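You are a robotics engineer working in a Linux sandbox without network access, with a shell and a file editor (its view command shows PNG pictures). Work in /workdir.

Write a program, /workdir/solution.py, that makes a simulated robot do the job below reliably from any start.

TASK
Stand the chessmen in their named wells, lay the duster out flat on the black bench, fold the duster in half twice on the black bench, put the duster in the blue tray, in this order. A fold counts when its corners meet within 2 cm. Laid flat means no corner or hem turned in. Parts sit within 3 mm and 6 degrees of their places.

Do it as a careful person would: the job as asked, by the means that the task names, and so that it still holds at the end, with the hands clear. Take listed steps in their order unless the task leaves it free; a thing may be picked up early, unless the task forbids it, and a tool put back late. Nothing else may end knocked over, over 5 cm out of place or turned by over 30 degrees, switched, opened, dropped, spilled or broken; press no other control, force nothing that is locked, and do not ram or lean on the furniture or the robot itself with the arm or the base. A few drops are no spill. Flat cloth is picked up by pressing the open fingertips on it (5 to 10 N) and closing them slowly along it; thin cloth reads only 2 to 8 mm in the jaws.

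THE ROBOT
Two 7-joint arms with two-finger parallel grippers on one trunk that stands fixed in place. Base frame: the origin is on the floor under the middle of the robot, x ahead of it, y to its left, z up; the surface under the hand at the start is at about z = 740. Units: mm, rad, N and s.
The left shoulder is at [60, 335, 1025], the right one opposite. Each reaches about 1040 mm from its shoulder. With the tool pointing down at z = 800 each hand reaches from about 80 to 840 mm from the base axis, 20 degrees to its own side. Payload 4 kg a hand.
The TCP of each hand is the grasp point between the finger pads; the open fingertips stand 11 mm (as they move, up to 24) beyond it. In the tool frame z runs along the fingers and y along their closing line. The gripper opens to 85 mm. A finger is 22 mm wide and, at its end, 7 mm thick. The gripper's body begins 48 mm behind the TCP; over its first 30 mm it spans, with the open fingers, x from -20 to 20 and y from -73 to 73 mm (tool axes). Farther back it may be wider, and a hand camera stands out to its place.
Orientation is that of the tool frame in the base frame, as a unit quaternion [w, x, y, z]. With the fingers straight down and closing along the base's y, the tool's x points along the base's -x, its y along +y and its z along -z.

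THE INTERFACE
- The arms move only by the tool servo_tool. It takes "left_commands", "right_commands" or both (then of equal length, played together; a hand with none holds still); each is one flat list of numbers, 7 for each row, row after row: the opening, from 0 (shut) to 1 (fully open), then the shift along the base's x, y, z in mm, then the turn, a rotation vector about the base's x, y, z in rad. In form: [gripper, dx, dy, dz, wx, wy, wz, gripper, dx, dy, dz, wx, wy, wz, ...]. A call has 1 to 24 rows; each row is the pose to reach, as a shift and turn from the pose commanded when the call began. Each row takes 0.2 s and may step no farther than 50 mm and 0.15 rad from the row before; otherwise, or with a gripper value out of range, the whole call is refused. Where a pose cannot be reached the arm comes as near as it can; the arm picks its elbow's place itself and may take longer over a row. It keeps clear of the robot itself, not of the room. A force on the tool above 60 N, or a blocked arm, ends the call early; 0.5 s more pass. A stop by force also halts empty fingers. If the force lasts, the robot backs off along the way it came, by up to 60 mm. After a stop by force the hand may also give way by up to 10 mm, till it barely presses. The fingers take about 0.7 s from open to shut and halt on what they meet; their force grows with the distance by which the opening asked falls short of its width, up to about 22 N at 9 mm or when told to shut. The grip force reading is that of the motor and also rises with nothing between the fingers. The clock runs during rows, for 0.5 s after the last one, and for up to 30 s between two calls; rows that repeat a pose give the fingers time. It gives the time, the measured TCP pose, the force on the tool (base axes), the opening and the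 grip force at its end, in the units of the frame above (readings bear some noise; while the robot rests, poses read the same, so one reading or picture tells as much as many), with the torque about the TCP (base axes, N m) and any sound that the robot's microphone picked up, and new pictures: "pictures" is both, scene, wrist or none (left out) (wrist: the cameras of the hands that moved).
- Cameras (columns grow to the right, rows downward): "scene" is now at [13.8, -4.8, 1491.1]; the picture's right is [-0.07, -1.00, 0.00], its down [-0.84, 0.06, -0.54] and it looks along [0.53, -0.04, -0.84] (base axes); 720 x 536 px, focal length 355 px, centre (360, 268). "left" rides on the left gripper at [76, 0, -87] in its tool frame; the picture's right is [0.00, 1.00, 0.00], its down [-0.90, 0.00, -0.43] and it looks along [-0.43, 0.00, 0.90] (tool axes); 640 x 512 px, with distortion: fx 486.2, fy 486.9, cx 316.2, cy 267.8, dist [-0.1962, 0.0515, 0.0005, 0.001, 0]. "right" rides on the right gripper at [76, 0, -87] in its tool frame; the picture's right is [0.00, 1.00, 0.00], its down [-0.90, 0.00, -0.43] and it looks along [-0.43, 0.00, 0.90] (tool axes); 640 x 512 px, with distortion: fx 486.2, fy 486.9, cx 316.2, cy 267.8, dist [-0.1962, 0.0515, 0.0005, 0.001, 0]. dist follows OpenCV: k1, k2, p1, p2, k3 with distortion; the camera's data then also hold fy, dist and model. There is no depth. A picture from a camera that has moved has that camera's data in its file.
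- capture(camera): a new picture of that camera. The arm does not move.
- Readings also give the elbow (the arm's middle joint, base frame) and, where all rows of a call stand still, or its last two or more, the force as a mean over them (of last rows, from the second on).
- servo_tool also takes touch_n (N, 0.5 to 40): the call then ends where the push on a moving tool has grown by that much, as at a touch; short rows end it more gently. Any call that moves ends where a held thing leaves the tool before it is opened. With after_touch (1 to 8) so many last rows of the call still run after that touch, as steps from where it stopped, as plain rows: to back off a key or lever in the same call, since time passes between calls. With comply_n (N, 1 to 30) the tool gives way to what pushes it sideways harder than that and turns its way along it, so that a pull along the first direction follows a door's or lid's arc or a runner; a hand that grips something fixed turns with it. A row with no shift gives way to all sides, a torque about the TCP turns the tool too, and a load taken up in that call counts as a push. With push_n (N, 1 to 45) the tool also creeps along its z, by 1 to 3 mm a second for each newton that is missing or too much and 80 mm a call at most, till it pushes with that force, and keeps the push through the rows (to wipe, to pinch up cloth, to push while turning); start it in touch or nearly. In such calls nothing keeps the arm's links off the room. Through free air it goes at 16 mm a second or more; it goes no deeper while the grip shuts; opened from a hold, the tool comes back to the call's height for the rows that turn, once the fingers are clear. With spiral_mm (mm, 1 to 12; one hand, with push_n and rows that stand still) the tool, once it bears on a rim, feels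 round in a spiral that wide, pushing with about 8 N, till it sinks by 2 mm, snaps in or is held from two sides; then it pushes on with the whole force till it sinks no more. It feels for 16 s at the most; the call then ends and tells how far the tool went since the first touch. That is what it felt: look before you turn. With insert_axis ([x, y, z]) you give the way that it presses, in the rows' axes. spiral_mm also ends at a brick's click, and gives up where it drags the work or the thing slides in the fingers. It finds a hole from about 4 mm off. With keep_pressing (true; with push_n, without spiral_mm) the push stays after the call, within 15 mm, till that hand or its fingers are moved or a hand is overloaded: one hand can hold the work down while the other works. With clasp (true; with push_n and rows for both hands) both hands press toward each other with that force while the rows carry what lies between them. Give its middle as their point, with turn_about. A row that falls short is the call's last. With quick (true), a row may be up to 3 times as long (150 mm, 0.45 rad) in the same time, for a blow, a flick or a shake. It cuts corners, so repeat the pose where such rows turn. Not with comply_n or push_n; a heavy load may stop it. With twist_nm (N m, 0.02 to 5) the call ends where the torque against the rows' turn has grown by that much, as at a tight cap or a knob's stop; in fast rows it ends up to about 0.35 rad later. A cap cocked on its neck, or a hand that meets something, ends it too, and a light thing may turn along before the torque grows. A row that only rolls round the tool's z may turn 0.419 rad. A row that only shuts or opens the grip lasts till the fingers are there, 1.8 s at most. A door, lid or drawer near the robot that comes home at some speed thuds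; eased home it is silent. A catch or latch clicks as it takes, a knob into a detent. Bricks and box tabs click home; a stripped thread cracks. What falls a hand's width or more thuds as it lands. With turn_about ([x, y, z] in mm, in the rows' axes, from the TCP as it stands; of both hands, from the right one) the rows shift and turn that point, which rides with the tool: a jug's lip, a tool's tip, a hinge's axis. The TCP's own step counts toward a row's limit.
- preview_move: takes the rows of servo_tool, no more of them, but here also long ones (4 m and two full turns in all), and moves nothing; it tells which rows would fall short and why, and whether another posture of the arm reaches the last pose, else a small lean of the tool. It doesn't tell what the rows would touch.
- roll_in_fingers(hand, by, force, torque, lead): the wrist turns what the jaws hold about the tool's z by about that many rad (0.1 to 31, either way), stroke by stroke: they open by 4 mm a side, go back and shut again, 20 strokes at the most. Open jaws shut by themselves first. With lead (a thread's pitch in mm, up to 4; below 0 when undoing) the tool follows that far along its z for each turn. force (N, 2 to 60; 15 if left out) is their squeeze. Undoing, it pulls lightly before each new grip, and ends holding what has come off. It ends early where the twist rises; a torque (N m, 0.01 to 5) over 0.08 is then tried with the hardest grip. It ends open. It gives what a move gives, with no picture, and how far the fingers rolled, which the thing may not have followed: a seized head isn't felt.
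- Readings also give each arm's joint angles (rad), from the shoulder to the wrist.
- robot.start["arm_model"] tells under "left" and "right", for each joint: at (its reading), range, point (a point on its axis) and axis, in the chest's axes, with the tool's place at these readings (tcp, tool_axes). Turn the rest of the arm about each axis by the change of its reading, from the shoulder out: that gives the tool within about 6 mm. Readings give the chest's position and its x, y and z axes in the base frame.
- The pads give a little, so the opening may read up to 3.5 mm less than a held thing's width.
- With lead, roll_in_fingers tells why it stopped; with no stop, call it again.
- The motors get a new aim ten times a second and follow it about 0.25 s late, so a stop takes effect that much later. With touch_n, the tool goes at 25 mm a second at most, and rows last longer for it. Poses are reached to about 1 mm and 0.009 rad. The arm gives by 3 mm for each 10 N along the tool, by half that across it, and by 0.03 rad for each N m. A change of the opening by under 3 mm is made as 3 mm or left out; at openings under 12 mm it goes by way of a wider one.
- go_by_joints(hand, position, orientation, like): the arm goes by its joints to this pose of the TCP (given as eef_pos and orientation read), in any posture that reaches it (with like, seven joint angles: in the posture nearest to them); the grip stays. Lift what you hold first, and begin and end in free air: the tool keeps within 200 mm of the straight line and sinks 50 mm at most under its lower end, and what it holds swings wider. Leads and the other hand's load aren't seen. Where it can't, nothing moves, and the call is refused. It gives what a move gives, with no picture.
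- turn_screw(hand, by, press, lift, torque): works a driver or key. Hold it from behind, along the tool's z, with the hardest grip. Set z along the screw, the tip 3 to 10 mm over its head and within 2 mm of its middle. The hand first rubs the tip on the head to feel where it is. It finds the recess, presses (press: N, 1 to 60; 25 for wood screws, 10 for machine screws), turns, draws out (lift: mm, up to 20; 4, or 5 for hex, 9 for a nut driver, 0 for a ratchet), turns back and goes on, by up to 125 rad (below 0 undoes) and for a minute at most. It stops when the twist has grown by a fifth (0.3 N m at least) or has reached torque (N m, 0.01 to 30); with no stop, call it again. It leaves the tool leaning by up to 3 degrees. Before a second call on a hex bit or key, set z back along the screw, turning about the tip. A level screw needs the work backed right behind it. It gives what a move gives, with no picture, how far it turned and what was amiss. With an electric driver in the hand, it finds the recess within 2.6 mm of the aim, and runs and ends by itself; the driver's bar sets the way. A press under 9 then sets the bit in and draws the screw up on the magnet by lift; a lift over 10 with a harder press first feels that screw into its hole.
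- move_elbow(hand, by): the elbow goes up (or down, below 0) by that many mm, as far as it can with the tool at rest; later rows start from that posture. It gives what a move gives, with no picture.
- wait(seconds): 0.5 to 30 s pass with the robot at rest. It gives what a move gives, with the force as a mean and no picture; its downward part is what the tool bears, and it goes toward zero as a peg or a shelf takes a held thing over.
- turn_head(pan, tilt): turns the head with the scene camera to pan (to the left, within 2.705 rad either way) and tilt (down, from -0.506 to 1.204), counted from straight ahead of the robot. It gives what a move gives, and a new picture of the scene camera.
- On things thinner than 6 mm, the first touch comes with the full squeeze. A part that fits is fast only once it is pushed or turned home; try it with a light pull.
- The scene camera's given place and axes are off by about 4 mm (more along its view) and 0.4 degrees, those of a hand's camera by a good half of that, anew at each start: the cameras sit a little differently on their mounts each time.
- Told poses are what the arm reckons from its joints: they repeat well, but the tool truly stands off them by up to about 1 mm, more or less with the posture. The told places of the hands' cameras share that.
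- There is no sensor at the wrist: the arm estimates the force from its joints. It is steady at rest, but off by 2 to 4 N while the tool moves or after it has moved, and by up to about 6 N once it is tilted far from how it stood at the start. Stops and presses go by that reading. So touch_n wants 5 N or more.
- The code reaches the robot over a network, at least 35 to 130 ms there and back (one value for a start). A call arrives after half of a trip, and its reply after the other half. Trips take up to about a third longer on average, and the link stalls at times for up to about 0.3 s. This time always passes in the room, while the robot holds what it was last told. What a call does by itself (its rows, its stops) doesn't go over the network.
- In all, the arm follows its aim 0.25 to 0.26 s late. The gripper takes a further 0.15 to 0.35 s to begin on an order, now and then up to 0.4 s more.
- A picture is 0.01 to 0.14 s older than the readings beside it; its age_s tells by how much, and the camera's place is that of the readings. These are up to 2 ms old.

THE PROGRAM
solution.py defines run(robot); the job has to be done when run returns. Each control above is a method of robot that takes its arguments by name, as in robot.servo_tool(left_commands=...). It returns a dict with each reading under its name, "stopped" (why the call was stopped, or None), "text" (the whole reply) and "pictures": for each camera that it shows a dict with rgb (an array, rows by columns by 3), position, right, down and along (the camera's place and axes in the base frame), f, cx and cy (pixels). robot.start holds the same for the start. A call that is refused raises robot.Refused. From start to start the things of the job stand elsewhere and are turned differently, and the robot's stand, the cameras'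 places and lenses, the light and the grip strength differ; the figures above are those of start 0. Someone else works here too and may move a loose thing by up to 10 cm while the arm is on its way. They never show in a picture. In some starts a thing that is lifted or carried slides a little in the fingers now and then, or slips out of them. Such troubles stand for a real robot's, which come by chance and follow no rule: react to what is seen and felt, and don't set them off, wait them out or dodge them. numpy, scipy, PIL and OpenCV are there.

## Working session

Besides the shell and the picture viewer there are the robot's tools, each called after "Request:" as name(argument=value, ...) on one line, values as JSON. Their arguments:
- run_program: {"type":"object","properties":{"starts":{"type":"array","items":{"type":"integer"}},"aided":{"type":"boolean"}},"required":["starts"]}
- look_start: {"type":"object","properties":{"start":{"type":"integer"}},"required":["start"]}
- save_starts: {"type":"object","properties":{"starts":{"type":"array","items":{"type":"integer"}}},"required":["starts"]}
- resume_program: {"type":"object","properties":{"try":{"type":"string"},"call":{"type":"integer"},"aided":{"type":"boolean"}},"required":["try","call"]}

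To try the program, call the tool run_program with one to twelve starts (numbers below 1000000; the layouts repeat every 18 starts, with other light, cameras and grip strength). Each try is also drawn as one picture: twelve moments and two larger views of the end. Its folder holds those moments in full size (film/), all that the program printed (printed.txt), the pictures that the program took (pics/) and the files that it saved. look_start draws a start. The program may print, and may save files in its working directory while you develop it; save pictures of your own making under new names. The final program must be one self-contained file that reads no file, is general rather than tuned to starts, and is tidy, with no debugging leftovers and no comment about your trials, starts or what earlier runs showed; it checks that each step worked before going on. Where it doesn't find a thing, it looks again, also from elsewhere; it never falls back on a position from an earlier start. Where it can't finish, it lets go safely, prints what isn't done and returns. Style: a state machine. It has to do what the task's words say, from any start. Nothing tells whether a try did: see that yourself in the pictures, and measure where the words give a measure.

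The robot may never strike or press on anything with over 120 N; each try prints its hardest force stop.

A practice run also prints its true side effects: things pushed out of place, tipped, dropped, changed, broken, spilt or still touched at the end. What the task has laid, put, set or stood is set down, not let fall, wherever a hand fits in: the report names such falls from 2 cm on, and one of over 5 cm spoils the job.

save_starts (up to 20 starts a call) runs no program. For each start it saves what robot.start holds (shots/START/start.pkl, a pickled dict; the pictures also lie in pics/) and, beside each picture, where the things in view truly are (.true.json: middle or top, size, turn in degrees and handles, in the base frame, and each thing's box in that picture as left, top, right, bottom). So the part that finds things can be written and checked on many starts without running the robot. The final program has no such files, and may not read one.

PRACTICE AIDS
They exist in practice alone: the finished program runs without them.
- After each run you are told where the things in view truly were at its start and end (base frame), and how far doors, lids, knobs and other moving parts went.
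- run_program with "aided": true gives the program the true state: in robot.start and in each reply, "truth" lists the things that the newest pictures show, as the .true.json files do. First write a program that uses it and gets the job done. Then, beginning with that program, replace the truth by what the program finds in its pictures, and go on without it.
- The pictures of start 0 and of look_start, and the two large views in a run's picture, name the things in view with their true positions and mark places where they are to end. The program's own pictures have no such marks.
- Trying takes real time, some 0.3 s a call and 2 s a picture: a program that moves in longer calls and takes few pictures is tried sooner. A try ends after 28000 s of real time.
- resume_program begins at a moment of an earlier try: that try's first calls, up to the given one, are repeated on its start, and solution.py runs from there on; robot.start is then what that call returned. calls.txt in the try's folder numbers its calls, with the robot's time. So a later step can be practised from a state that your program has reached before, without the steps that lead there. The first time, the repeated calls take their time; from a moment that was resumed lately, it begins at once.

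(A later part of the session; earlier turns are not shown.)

```bash
cd /workdir && sed -n 300,530p src/m_clothjob.py
```

```text
        for hold, pose in sorted(zip(holds, poses), key=lambda pair: np.linalg.norm(pair[0].arm.position - pair[1][0])):
            hold.arm.grip = hold.opening
            self.travel(hold.arm, *pose)
            if len(holds) > 1:
                hold.arm.raise_elbow()
        view = self.body.look(hold.arm.name)
        if self.shape.has_moved(view, fingers_in(view, hold.arm) | arms_in(view, [self.body.other(hold.arm)])):
            raise Setback('the duster is not where it was')

    def pinch(self, holds, middle):
        """Presses the open fingertips on the cloth and closes them along it.

        Meanwhile each hand gives way toward `middle`, so that two do not pull at each other.
        """
        for hold in holds:
            hold.arm.grip = hold.opening
        self.glide({h.arm: [h.pose(35)] for h in holds})
        self.glide({h.arm: [h.pose(6)] for h in holds}, 10)
        self.press(holds)
        count, rows = int(max(hold.opening for hold in holds) / 9), {}
        for hold in holds:
            openings, way = [*np.linspace(hold.opening, 15, count)[1:], 0], hold.giving_way(middle)
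            rows[hold.arm] = [[o / FULL_OPENING, *way * (1 - o / hold.opening), 0, 0, 0, 0] for o in openings]
            hold.arm.grip = 0.0
        self.body.servo(rows, push_n=PRESS)
        self.body.servo({h.arm: [[0, 0, 0, rise, 0, 0, 0] for rise in (6, 14, 22, 30)] for h in holds})
        for h in holds: flog('  pinched',h.arm.name,h.place,h.opening,h.arm.opening) #DBG

    def take_up(self, holds):
        """Pinches at all the holds, deeper in the cloth where it fails."""
        missing, middle = holds, np.mean([hold.place for hold in holds], 0)
        for _ in range(3):
            self.pinch(missing, middle)
            missing = [hold for hold in holds if hold.arm.opening < 1.4]
            if not missing:
                return
            for hold in missing:
                hold.place, hold.opening = hold.place + (3 if hold.step else 6) * hold.body, hold.opening + 7
                hold.arm.set_grip(hold.opening)
        raise Setback('the duster could not be pinched')

    def pick_up(self, carry):
        self.hover(carry.holds, [hold.pose(110) for hold in carry.holds])
        self.take_up(carry.holds)
        carry.follow_hands()

    def check_grip(self, carry):
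        if min(arm.opening for arm in carry.arms) < 0.9:
            raise Setback('the duster slipped from the fingers')

    def tension(self):
        bar = unit(self.left.position - self.right.position)
        return (self.right.reading('contact_force') - self.left.reading('contact_force')) @ bar / 2

    def stretch(self, carry, widest):
        """Draws the hands apart, step by step, until the cloth between them is just taut."""
        for _ in range(30):
            apart = self.left.position - self.right.position
            carry.width, tension = np.linalg.norm(apart), self.tension()
            if tension > 3.2 or carry.width > widest:
                break
            self.body.servo({arm: [[0, *3 * arm.side * unit(apart), 0, 0, 0]] for arm in carry.arms})
            self.check_grip(carry)
        flog('  stretched',carry.width,tension,self.left.opening,self.right.opening) #DBG
        carry.width -= max(tension - 2.5, 0)

    def shake(self, carry):
        swing = at_height(45 * left_of(carry.bar()), 0)
        rows = [[0, *(k * swing), 0, 0, 0] for k in (1, 1, -1, -1, 1, 1, -1, -1, 0, 0, 0, 0, 0)]
        self.body.servo({arm: rows for arm in carry.arms}, quick=True)

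    def unpinch(self, carry, forward):
        """Presses the fingertips down and opens them, which spreads the pleat again."""
        self.press(carry.holds, 5.0)
        rows = {}
        for hold in carry.holds:
            steps = hold.spreading(hold.arm.frame, forward, carry.end(hold) * carry.bar())
            rows[hold.arm] = [[opening / FULL_OPENING, *shift, 0, 0, 0] for opening, shift in steps]
            hold.arm.grip = hold.opening
        self.body.servo(rows, push_n=5.0)
        self.body.servo({arm: [[arm.grip / FULL_OPENING, 0, 0, rise, 0, 0, 0]
                               for rise in (10, 25, 60, 100, 140)] for arm in carry.arms})

    def fit_in(self, carry, laying, forward):
        """Shifts the stations aside, and narrows the hands if need be, till they have room to let go."""
        obstacles = self.obstacles()

        def room(hold, stations):
            poses = carry.poses(hold, stations)
            position, frame = poses[-1]
            opening, shift = hold.spreading(frame, forward, carry.end(hold) * carry.bar())[-1]
            passing = min(hand_clearance(a + t * (b - a), frame, 0, obstacles)
                          for (a, _), (b, _) in zip(poses, poses[1:]) for t in (0.3, 0.6, 1))
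            return min(passing, hand_clearance(position + shift, frame, opening, obstacles))

        for carry.width in carry.width - np.array([0, 10, 20, 35, 50]) * (carry.width > 200):
            for aside in (0, 7, -7, 14, -14, 21, -21, 30, -30):
                stations = [(middle + aside * self.lane.axes[:, 1], *rest) for middle, *rest in laying]
                if min(room(hold, stations[-4:]) for hold in carry.holds) > 7:
                    flog('  fit in',aside,carry.width) #DBG
                    return stations
        raise Setback('there is no room to lay the duster down')

    def clear_place(self, coming_from):
        """A free place on the bench for the duster in a heap, with a free way to it."""
        places = Plan((self.front + 150, -300), (640, 160), 15.0).points.reshape(-1, 2)
        gaps = [plate.distance(places) for plate in (self.stand, self.tray) if plate]
        for man in self.loose_places():
            gaps.append(np.linalg.norm(places - man, axis=1) - 30)
            gaps.append(np.min([np.linalg.norm(coming_from + t * (places - coming_from) - man, axis=1)
                                for t in (0.25, 0.5, 0.75)], 0) + 60)
        costs = np.sum(np.exp(-np.array(gaps) / 50), 0) + np.linalg.norm(places - (480, -60), axis=1) / 2500
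        return places[costs.argmin()]

    def put_down(self):
        """Lowers the duster onto a free place, if a hand holds it, and opens that hand."""
        holding = [arm for arm in self.body.arms if arm.grip == 0 and arm.opening > 0.9]
        for arm in self.body.arms:
            if arm not in holding and arm.grip == 0:
                arm.set_grip(30)
        if not holding:
            return
        if len(holding) == 1:
            other = self.body.other(holding[0])
            self.travel(other, *self.stand_by(other))
        middle = np.mean([arm.fingertips for arm in holding], 0)
        goal = self.clear_place(middle[:2])
        high = max(middle[2], BENCH_Z + 260)
        shifts = [(middle[:2], high), (goal + (50, 0), high), (goal - (30, 0), BENCH_Z + 22)]
        self.glide({arm: [fingertip_pose(arm, at_height(arm.fingertips[:2] - middle[:2] + place, height),
                                         tool_frame(swing_and_yaw(arm.frame)[1]))
                          for place, height in shifts] for arm in holding})
        for arm in holding:
            arm.set_grip(30)


class Cloth(Handling):
    """States that lay out, fold and put away the duster."""

    def __init__(self, robot):
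        super().__init__(robot)
        self.last_area = 0.0
        self.creases = []     # for each fold made so far, the side of the duster that its crease is on
        self.expected = None  # where the duster should be

    def find_duster(self):
        """Looks where the duster and the things around it are, and chooses a place to lay it out."""
        self.heap = None
        if self.failures or self.loose_places():
            self.survey_bench()
        self.measure_tray(TRAY_STANCES[1:2])
        self.choose_lane()
        self.expected = middle_of(self.spot_duster())
        return self.examine

    def examine(self):
        """Scans the duster and decides on the next step. Ends the work if it lies folded in the tray."""
        shape, folds = self.examine_at(self.expected), len(self.creases)
        if shape.untidiness(folds) > 1:
            self.creases = []
            return self.move_duster if self.tray.distance(shape.centre) < 0 else self.spread
        if folds < 2:
            return (self.first_fold, self.second_fold)[folds]
        self.measure_tray(TRAY_STANCES[1:2])
        flog('  tray margin',self.tray.distance(shape.outline).max()) #DBG
        return None if self.tray.distance(shape.outline).max() < -4 else self.put_in_tray

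    def laid(self, place):
        """Notes that a step went through, and goes on to look at its result."""
        self.expected, self.failures = place, 0
        return self.examine

    def move_duster(self):
        """Lifts the duster by any place that the fingers can get at, and lays it on a free place."""
        shape, obstacles, options = self.shape, self.obstacles(), []
        depth = ndimage.distance_transform_edt(shape.mask)[::12, ::12]
        places = shape.plan.points[::12, ::12][depth > min(25, 0.7 * depth.max())]
        for place, arm in itertools.product(places, self.body.arms):
            cost = shape.height_at(place) / 15 + np.linalg.norm(place - shape.centre) / 30
            for way in heading(bearing(place - arm.shoulder[:2]) + np.arange(1, 5) * np.pi / 4).T:
                hold = Hold(arm, place, way, 56)
                gap = hand_clearance(*hold.pose(), hold.opening, obstacles)
                if gap > 9:
                    options.append((cost + 60 / gap + 3 * arm.strain(*hold.pose()), hold))
        for _, hold in sorted(options, key=lambda option: option[0] + self.whim()):
            carry, goal = Carry([hold]), self.clear_place(hold.place)
            stations = [(place, rise, 1, UPRIGHT) for place, rise in (
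                (hold.place, 180), (hold.place, 350), (goal + (70, 0), 350), (goal + (40, 0), 190), (goal - (45, 0), 12))]
            if self.arrange(carry, stations, [[(abs(angle), angle) for angle in (0, 0.8, -0.8)]]) < np.inf:
                self.pick_up(carry)
                self.glide(carry.ways(stations), 30)
                self.unpinch(carry, heading(np.pi))
                return self.laid(goal)
        raise Setback('the duster is out of reach')

    @staticmethod
    def hold_at(arm, spot, hem=None):
        """A pinch near a spot. Its pleat runs along the `hem` that the hands share, else into the cloth."""
        if hem is None:
            inset, opening = (40, 56) if spot.is_tip else (16, 46)
            return Hold(arm, spot.place + inset * spot.inward, spot.inward, opening)
        across = left_of(hem) * np.sign(left_of(hem) @ spot.inward)
        return Hold(arm, spot.place + 31 * across + 16 * spot.is_tip * hem, spot.inward, 44, hem)

    def pair_cost(self, a, b, corners):
        """Low for two spots, `b` counter-clockwise from `a`, that are likely to lie on one hem."""
        shape, length, along = self.shape, np.linalg.norm(b.place - a.place), unit(b.place - a.place)
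        if length < 120:
            return np.inf
        cost = sum(min(spot.doubt, 3.5 + 0.3 * spot.doubt) for spot in (a, b))
        if shape.joined(a, b):
            cost += (2 + 2 * (shape.area > 0.85 * SIDE ** 2)) * (2 - a.is_tip - b.is_tip) - length / 45
        elif a.is_tip and b.is_tip and not shape.joined(b, a):
            facing = min(a.inward @ along, -b.inward @ along)
            cost += 4 - min(length, SIDE) / 70 + 20 * max(facing - 0.8, 0) + 8 * (length > SIDE + 12)
        elif not (a.is_tip or b.is_tip) and any(shape.joined(a, c) and shape.joined(c, b) for c in corners):
            cost += 10 - length / 70
        else:
            return np.inf
        if shape.area > 0.7 * SIDE ** 2:
            as_before = abs(along @ self.lane.axes[:, 1]) > 0.7 and shape.area < self.last_area + 0.02 * SIDE ** 2
            cost += shape.folds_facing(along) / 40 + 6 * as_before
        return cost

    def laying(self, trail, length):
        """Stations that drag the hanging duster down onto the lane, or in over the bench's front edge."""
        lane = self.lane
        if trail > 0:
            end = max(SIDE / 2 + 18 - length, lane.front + 95)
            start = min(end + length + 145, lane.back)
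            profile = [(start, length + 45), (start - 10, length - 10), (start - 110, length - 75),
```

```bash
cd /workdir && cat src/h_duster.py; cat dev/x9.py; cat dev/e.py
```

```text
# ---------------------------------------------------------------- the duster's shape

SIDE = 290.0
CLOTH_Z = BENCH_Z + 1.0


def fit_line(points):
    """A point on the best line, its direction (first point to last) and the points' scatter."""
    middle = points.mean(0)
    direction = np.linalg.svd(points - middle, full_matrices=False)[2][0]
    direction *= np.sign(direction @ (points[-1] - points[0])) or 1
    return middle, direction, np.std((points - middle) @ left_of(direction))


def crossing(a, along_a, b, along_b):
    slant = left_of(along_a) @ along_b
    return b + along_b * (left_of(along_a) @ (a - b)) / (slant if abs(slant) > 0.05 else 0.05)


class Spot:
    """A place on the duster's outline: a corner or a piece of hem, unless `doubt` is high."""

    def __init__(self, index, place, hems, marks, scales):
        self.index, self.place, self.hems, self.marks = index, place, hems, np.array(marks)
        self.inward = unit(left_of(hems[1] - hems[0]))
        self.is_tip = hems[0] @ hems[1] > -0.9
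        self.doubt = float(np.sum(np.log1p((self.marks / scales) ** 2)) + self.is_tip * 10 * max(abs(marks[0]) - 0.3, 0))


def weave(view, yellow):
    """The cloth's fine texture, free of shading and of even contrast."""
    inside = ndimage.binary_erosion(yellow).astype(np.float32)
    shade = np.log(view.rgb[..., :2].mean(2, dtype=np.float32) + 10) * inside

    def smoothed(sigma):
        return cv2.GaussianBlur(shade, (0, 0), sigma) / (cv2.GaussianBlur(inside, (0, 0), sigma) + 1e-4)

    texture = (smoothed(0.8) - smoothed(2.8)) * inside
    return texture / np.sqrt(cv2.GaussianBlur(texture ** 2, (0, 0), 3.5) + 1e-5)


class Stereo:
    """Several views of the duster; `hidden` marks for each what the fingers cover."""

    def __init__(self, views, hidden):
        self.views, self.masks = views, [yellow_mask(view) for view in views]
        self.layers = [np.dstack([weave(view, mask), signed_distance(mask | covered | ~view.valid),
                                  view.valid & ~covered]).astype(np.float32)
                       for view, mask, covered in zip(views, self.masks, hidden)]

    def compare(self, points):
        """For each point: how well the views agree on the weave there, how many pixels it lies
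        outside the duster in any of them, and how many of them show it."""
        texture, outside, known = np.moveaxis(
            [view.sample(layer, points) for view, layer in zip(self.views, self.layers)], -1, 0)
        count, outside = known.sum(0), outside.max(0)
        agreement = (texture.sum(0) ** 2 - (texture ** 2).sum(0)) / np.maximum(count * (count - 1), 6)
        return agreement * ((outside <= 0) & (count > 1.5)), outside, count

    def crest(self, apex, along, longest):
        """The far end of the ridge that slopes down from `apex`, about in the direction `along`."""
        droops, sides = np.meshgrid(np.arange(0.05, 0.85, 0.0125), np.arange(-0.35, 0.35, 0.008), indexing='ij')
        ways = at_height(np.cos(droops)[..., None] * (along + sides[..., None] * left_of(along)), -np.sin(droops))
        agreement = self.compare(apex + np.arange(75, 125.0)[:, None, None, None] * ways)[0].mean(0)
        agreement = ndimage.gaussian_filter(agreement, (1, 2.5))
        if agreement.max() < 0.2:
            raise Setback('the duster rose in no ridge')
        peaks = (agreement == ndimage.maximum_filter(agreement, 5)) & (agreement > 0.7 * agreement.max())
        line = apex + np.arange(110, longest)[:, None] * ways[tuple(np.argwhere(peaks)[0])]
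        flog('  crest agreement',agreement.max(),agreement[peaks]) #DBG
        return line[max(np.cumprod(self.compare(line - 3 * UP)[1] < 2).sum() - 1, 0)]


class Shape:
    """The duster on the bench, from several views: its outline and its height everywhere."""

    def __init__(self, stereo, around):
        places = np.concatenate([view.on_plane(np.argwhere(mask)[::20, ::-1], CLOTH_Z)[:, :2]
                                 for view, mask in zip(stereo.views, stereo.masks)])
        places = places[np.abs(places - around).max(1) < 330]
        if len(places) < 100:
            raise Setback('the duster is not to be seen')
        self.plan = plan = Plan(np.round(places.min(0)) - 25, np.round(places.max(0)) + 25, 1.0)
        levels = np.cumsum(np.linspace(1.2, 2.6, 42)) - 5.2
        matches, inside = [], np.zeros(plan.shape, bool)
        for level in levels:
            match, outside, count = stereo.compare(at_height(plan.points, CLOTH_Z + level))
            weight = cv2.GaussianBlur(np.float32((outside <= 0) & (count > 1.5)), (0, 0), 3.5) + 0.15
            match = (cv2.GaussianBlur(match, (0, 0), 3.5) + 0.4 * cv2.GaussianBlur(match, (0, 0), 9)) / weight
            matches.append(np.where(outside < 1.5, match, -1))
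            inside |= (outside <= 0) & (count > 0.5 + (level > 2)) & (level > -1)
        found = blobs(inside, 2000)
        if not found:
            raise Setback('the duster is not to be seen')
        self.mask = np.zeros(plan.shape, bool)
        self.mask[found[0][:, 1], found[0][:, 0]] = True
        self.mask = ndimage.binary_fill_holes(self.mask)
        self.area, self.centre = float(self.mask.sum()), plan.places(found[0].mean(0))
        self.outline = self._outline()
        self.height = self._height(np.array(matches), levels)
        chords = np.roll(self.outline, -6, 0) - np.roll(self.outline, 6, 0)
        bearings = np.arctan2(chords[:, 1], chords[:, 0])
        self.bend = wrap(np.roll(bearings, -6) - np.roll(bearings, 6))
        self.inward = heading(bearings + np.pi / 2).T
        self.rim = np.median([self.height_at(self.outline + depth * self.inward) for depth in (4, 8, 12)], 0)

    def _height(self, matches, levels):
        """The best matching level in each cell, counted from where the cloth lies lowest."""
        best = np.clip(matches.argmax(0), 1, len(levels) - 2)
        before, top, after = (np.take_along_axis(matches, best[None] + k, 0)[0] for k in (-1, 0, 1))
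        between = np.clip(0.5 * (before - after) / np.minimum(before + after - 2 * top, -1e-6), -0.5, 0.5)
        height = cv2.medianBlur(np.interp(best + between, np.arange(len(levels)), levels).astype(np.float32), 5)
        core = ndimage.binary_erosion(self.mask, iterations=3)
        height = height[tuple(ndimage.distance_transform_edt(~core, return_distances=False, return_indices=True))]
        low = height[core & (height < 2.0)]
        self.floor = float(np.percentile(low, 35)) if len(low) > 1500 else 0.0
        return height - self.floor

    def _outline(self):
        """The outline, counter-clockwise, a point to the millimetre."""
        contours, _ = cv2.findContours(self.mask.astype(np.uint8), cv2.RETR_EXTERNAL, cv2.CHAIN_APPROX_NONE)
        points = ndimage.gaussian_filter1d(self.plan.places(max(contours, key=len)[:, 0]), 1.0, 0, mode='wrap')
        if cv2.contourArea(points.astype(np.float32), True) < 0:
            points = points[::-1]
        loop = np.concatenate([points, points[:1]])
        marks = np.append(0, np.cumsum(np.linalg.norm(np.diff(loop, axis=0), axis=1)))
        return np.stack([np.interp(np.arange(0, marks[-1] - 0.5), marks, c) for c in loop.T], 1)

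    def stretch(self, first, last):
        return self.outline[np.arange(first, last) % len(self.outline)]

    def covers(self, points):
        return self.plan.value(self.mask, points) > 0.5

    def height_at(self, points):
        return self.plan.value(self.height, points)

    @property
    def surface(self):
        sparse = self.mask[::6, ::6]
        return at_height(self.plan.points[::6, ::6][sparse], CLOTH_Z + self.height[::6, ::6][sparse])

    def corners(self):
        """The corners of the four-sided figure that fits the outline, counter-clockwise."""
        corners = cv2.boxPoints(cv2.minAreaRect(self.outline.astype(np.float32))).astype(float)
        if cv2.contourArea(corners.astype(np.float32), True) < 0:
            corners = corners[::-1]
        for reach in (30, 14, 8):
            lines = []
            for a, b in zip(corners, np.roll(corners, -1, 0)):
                along = unit(b - a)
                run, off = (self.outline - a) @ along / np.linalg.norm(b - a), (self.outline - a) @ left_of(along)
                near = (np.abs(run - 0.5) < 0.42) & (np.abs(off) < reach)
                lines.append(fit_line(self.outline[near])[:2] if near.sum() > 30 else (a, along))
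            corners = np.array([crossing(*lines[k - 1], *lines[k]) for k in range(4)])
        return corners

    def untidiness(self, folds):
        """Under one if the duster lies flat, or neatly folded in half so many times: its outline
        is then a full rectangle of the right size, and nothing stands up."""
        corners = self.corners()
        sides = np.roll(corners, -1, 0) - corners
        lengths = np.linalg.norm(sides, axis=1)
        beyond = np.max([(self.outline - a) @ -left_of(unit(side)) for a, side in zip(corners, sides)], 0)
        missing = max(np.linalg.norm(self.outline - corner, axis=1).min() for corner in corners)
        skew = np.abs(np.sum(sides * np.roll(sides, 1, 0), 1) / (lengths * np.roll(lengths, 1))).max()
        wanted = (SIDE + 3) / np.array([(1, 1, 1, 1), (2, 2, 1, 1), (2, 2, 2, 2)][folds])
        marks = [np.abs(np.sort(lengths) - wanted).max() / (13, 11, 12)[folds], np.abs(beyond).max() / (9, 10, 12)[folds],
                 missing / (8, 12, 14)[folds], skew / (0.1, 0.12, 0.18)[folds],
                 np.percentile(self.height[self.mask], 99.5) / (12, 24, 36)[folds]]
        flog('  untidy',folds,np.round(marks,2).tolist(),lengths) #DBG
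        return max(marks)

    def has_moved(self, view, hidden):
        """Whether a new view shows the duster elsewhere."""
        cells, heights = self.plan.points[self.mask], self.height[self.mask]
        points = np.concatenate([at_height(cells, CLOTH_Z + share * heights) for share in (0, 0.5, 1)])
        pixels = np.round(view.project(points)).astype(int)
        pixels = pixels[((pixels >= 0) & (pixels < view.valid.shape[::-1])).all(1)]
        expected = np.zeros(view.valid.shape, bool)
        expected[pixels[:, 1], pixels[:, 0]] = True
        expected, yellow, clear = grow(expected, 3), yellow_mask(view), view.valid & ~grow(hidden, 14)
        wrong = (expected & ~grow(yellow, 16)) | (yellow & ~grow(expected, 12))
        flog('  moved?',np.sum(wrong & clear)/max(np.sum(expected & clear),1),np.sum(expected & clear)) #DBG
        return np.sum(wrong & clear) > 0.08 * np.sum(expected & clear) + 1500

    def tips(self):
        before = self.outline - np.roll(self.outline, 14, 0)
        after = np.roll(self.outline, -14, 0) - self.outline
        bend = wrap(np.arctan2(*after.T[::-1]) - np.arctan2(*before.T[::-1]))
        peaks = (bend == ndimage.maximum_filter1d(bend, 25, mode='wrap')) & (bend > 0.6)
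        return sorted((self._tip(k) for k in np.flatnonzero(peaks)), key=lambda tip: tip.doubt)

    def _tip(self, k):
        sides = self.stretch(k - 30, k - 3)[::-1], self.stretch(k + 4, k + 31)
        (a, along_a, scatter_a), (b, along_b, scatter_b) = map(fit_line, sides)
        angle = np.arccos(np.clip(along_a @ along_b, -1, 1))
        rounding = np.linalg.norm(self.stretch(k - 4, k + 5) - crossing(a, along_a, b, along_b), axis=1).min()
        steps = Plan((4, 4), (36, 36), 2).points.reshape(-1, 2)
        heights = self.height_at(self.outline[k] + steps[steps.sum(1) < 52] @ [along_a, along_b])
        marks = [angle - np.pi / 2, max(rounding - 1.5, 0), max(scatter_a, scatter_b),
                 max(np.median(heights), 0), np.subtract(*np.percentile(heights, [90, 10]))]
        return Spot(k, self.outline[k], (along_a, along_b), marks, [0.22, 1.6, 0.6, 2.5, 4.0])

    def hems(self):
        """Spots along the outline where it runs straight and low."""
        spots, steps = [], Plan((-18, 4), (19, 44), 2).points.reshape(-1, 2)
        for k in range(0, len(self.outline), 10):
            _, along, scatter = fit_line(self.stretch(k - 16, k + 17))
            heights = self.height_at(self.outline[k] + steps @ [along, left_of(along)])
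            marks = [scatter, max(np.median(heights), 0), np.subtract(*np.percentile(heights, [90, 10]))]
            if scatter < 1.0 and self.rim[k] < 6:
                spots.append(Spot(k, self.outline[k], (-along, along), marks, [0.6, 2.5, 5.0]))
        return spots

    def joined(self, a, b):
        """Whether one smooth, low hem runs counter-clockwise from spot `a` to spot `b`."""
        length = (b.index - a.index) % len(self.outline)
        between = (a.index + np.arange(16 * a.is_tip, length - 16 * b.is_tip)) % len(self.outline)
        return 40 < length < SIDE + 20 and np.abs(self.bend[between]).max() < 0.3 and np.median(self.rim[between]) < 3.2

    def folds_facing(self, way):
        """How many millimetres of the outline are folds that face this way or the opposite one."""
        return np.sum(np.clip((self.rim - 2) / 3, 0, 1) * (self.inward @ way) ** 4)
def setup(robot):
    job=Job(robot); b=job.body; L,R=b.arms
    b.look('scene'); T={t['name']:t for t in b.readings['truth']}
    return job,b,L,R,T
PICS=[]
def pic(job,cam,txt=''):
    b=job.body; v=b.look(cam)
    if cam=='scene':
        c=v.project([480,-60,790]).astype(int); im=cv2.resize(cv2.copyMakeBorder(v.rgb,200,200,200,200,0)[c[1]+200-80:c[1]+200+80,c[0]+200-130:c[0]+200+110],(450,300),interpolation=cv2.INTER_CUBIC)
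    else:
        a=getattr(job,cam); im=cv2.resize(v.rgb[75:525,28:703],(450,300),interpolation=cv2.INTER_AREA); txt+=f' {cam[0]} o{a.opening:.1f}'
    cv2.putText(im,txt,(3,14),0,.5,(255,0,0),1); PICS.append(im)
def corners(b):
    t=true_duster(b); return np.array(t['own_corners']) if t else np.zeros((4,3))
def gaps(b):
    C=corners(b); d=np.linalg.norm(C[:,None]-C,axis=2)[np.triu_indices(4,1)]
    return np.sort(d).round().astype(int).tolist()
def down(job,holds,force=PRESS):
    for h in holds: h.arm.grip=h.opening
    job.glide({h.arm:[h.pose(35)] for h in holds}); job.glide({h.arm:[h.pose(6)] for h in holds},10)
    if force: job.press(holds,force)
def close(job,holds,force=PRESS,last=15,way=None):
    b=job.body; rows={}; n=int(max(h.opening for h in holds)/9)
    for h in holds:
        w=np.zeros(2) if way is None else way(h)
        rows[h.arm]=[[o/85,*w*(1-o/h.opening),0,0,0,0] for o in [*np.linspace(h.opening,last,n)[1:],0]]; h.arm.grip=0
    b.servo(rows,**(dict(push_n=force) if force else {}))
def setup9(robot):
    job,b,L,R,T=setup(robot)
    b.mount_errors={'right':np.array([.1,2,-4.2,*np.radians([-.14,.02,0])])}
    job.tray=Tray(489.4,-330.7,0); job.stand=Stand(606,384,np.radians(102)); job.front=260; job.lane=Plate(478,-5,0); job.lane.front=-218; job.lane.back=294
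    return job,b,L,R
def finish(job,centre=None):
    s=job.scan(job.lane.centre if centre is None else centre); print('gaps',gaps(job.body)); im=cv2.imread(f'scan{_N[0]-1:02d}.png')[...,::-1]
    PICS.extend(cv2.copyMakeBorder(p[70:370],0,0,5,5,0) for p in (im[:440],im[440:])); sheet(PICS,4,'shots.png'); return s
def rel(job,arm,tag):
    log(tag,job.left.opening,job.right.opening,(corners(job.body)-arm.fingertips).round().astype(int).tolist())
def lay(job,holds,length,goal,travel,lean=.3,opening=24):
    for h in holds: h.place=h.arm.fingertips[:2]
    job.creases=[1]
    cost,carry,rising,laying,leaving=job.plan_hanging(holds,length,goal+(length-SIDE/4)*travel,travel,lean)
    job.glide(carry.ways(rising[1:]),25); pic(job,'right','hang'); rel(job,job.right,'hang'); job.glide(carry.ways(laying),20); pic(job,'right','laid')
    for a in carry.arms: a.grip=opening
    job.body.servo({a:[[opening/85,0,0,0,0,0,0]]*2 for a in carry.arms}); job.glide(carry.ways(leaving),14); job.glide(carry.ways([(leaving[-1][0],170,1,UPRIGHT)]),40)
def run(robot):
    job,b,L,R=setup9(robot); Y=np.array([0,1.]); X=476.; HEM=-78.; CR=66.
    A=Hold(L,(475.1,58),-Y,50); B=Hold(R,(X,HEM+24),Y,60); R.grip=60; L.grip=50
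    R.move(B.pose(110)); L.move(A.pose(110)); down(job,[A]); close(job,[A])
    b.servo({L:[[0,0,0,r,0,0,0] for r in (3,6)]})
    job.glide({R:[B.leaning(at_height(B.place,BENCH_Z+12),.3,60)]},20); pic(job,'right','guide'); rel(job,R,'guide')
    for h in (35,50,65,80):
        job.glide({L:[A.leaning(at_height(A.place-h/8*Y,BENCH_Z+h),.3*min(h/50,1))]},6); pic(job,'right',f'h{h}'); rel(job,R,f'h{h}')
    pic(job,'scene')
    job.glide({R:[B.leaning(at_height(B.place,BENCH_Z+22),.3,0)]},6); pic(job,'right','astride')
    R.set_grip(14,4); R.set_grip(0); pic(job,'right','shut'); rel(job,R,'shut')
    span=np.linalg.norm(L.fingertips-R.fingertips); log('span',span)
    job.glide({L:[A.leaning(at_height(A.place,BENCH_Z+90),0)],R:[B.leaning(at_height(A.place-(span-8)*Y,BENCH_Z+90),0)]},12); pic(job,'right','level'); rel(job,R,'level')
    carry=Carry([A,B]); job.stretch(carry,span+6)
    lay(job,[A,B],122,np.array([478,-5.]),heading(0)); finish(job)
```

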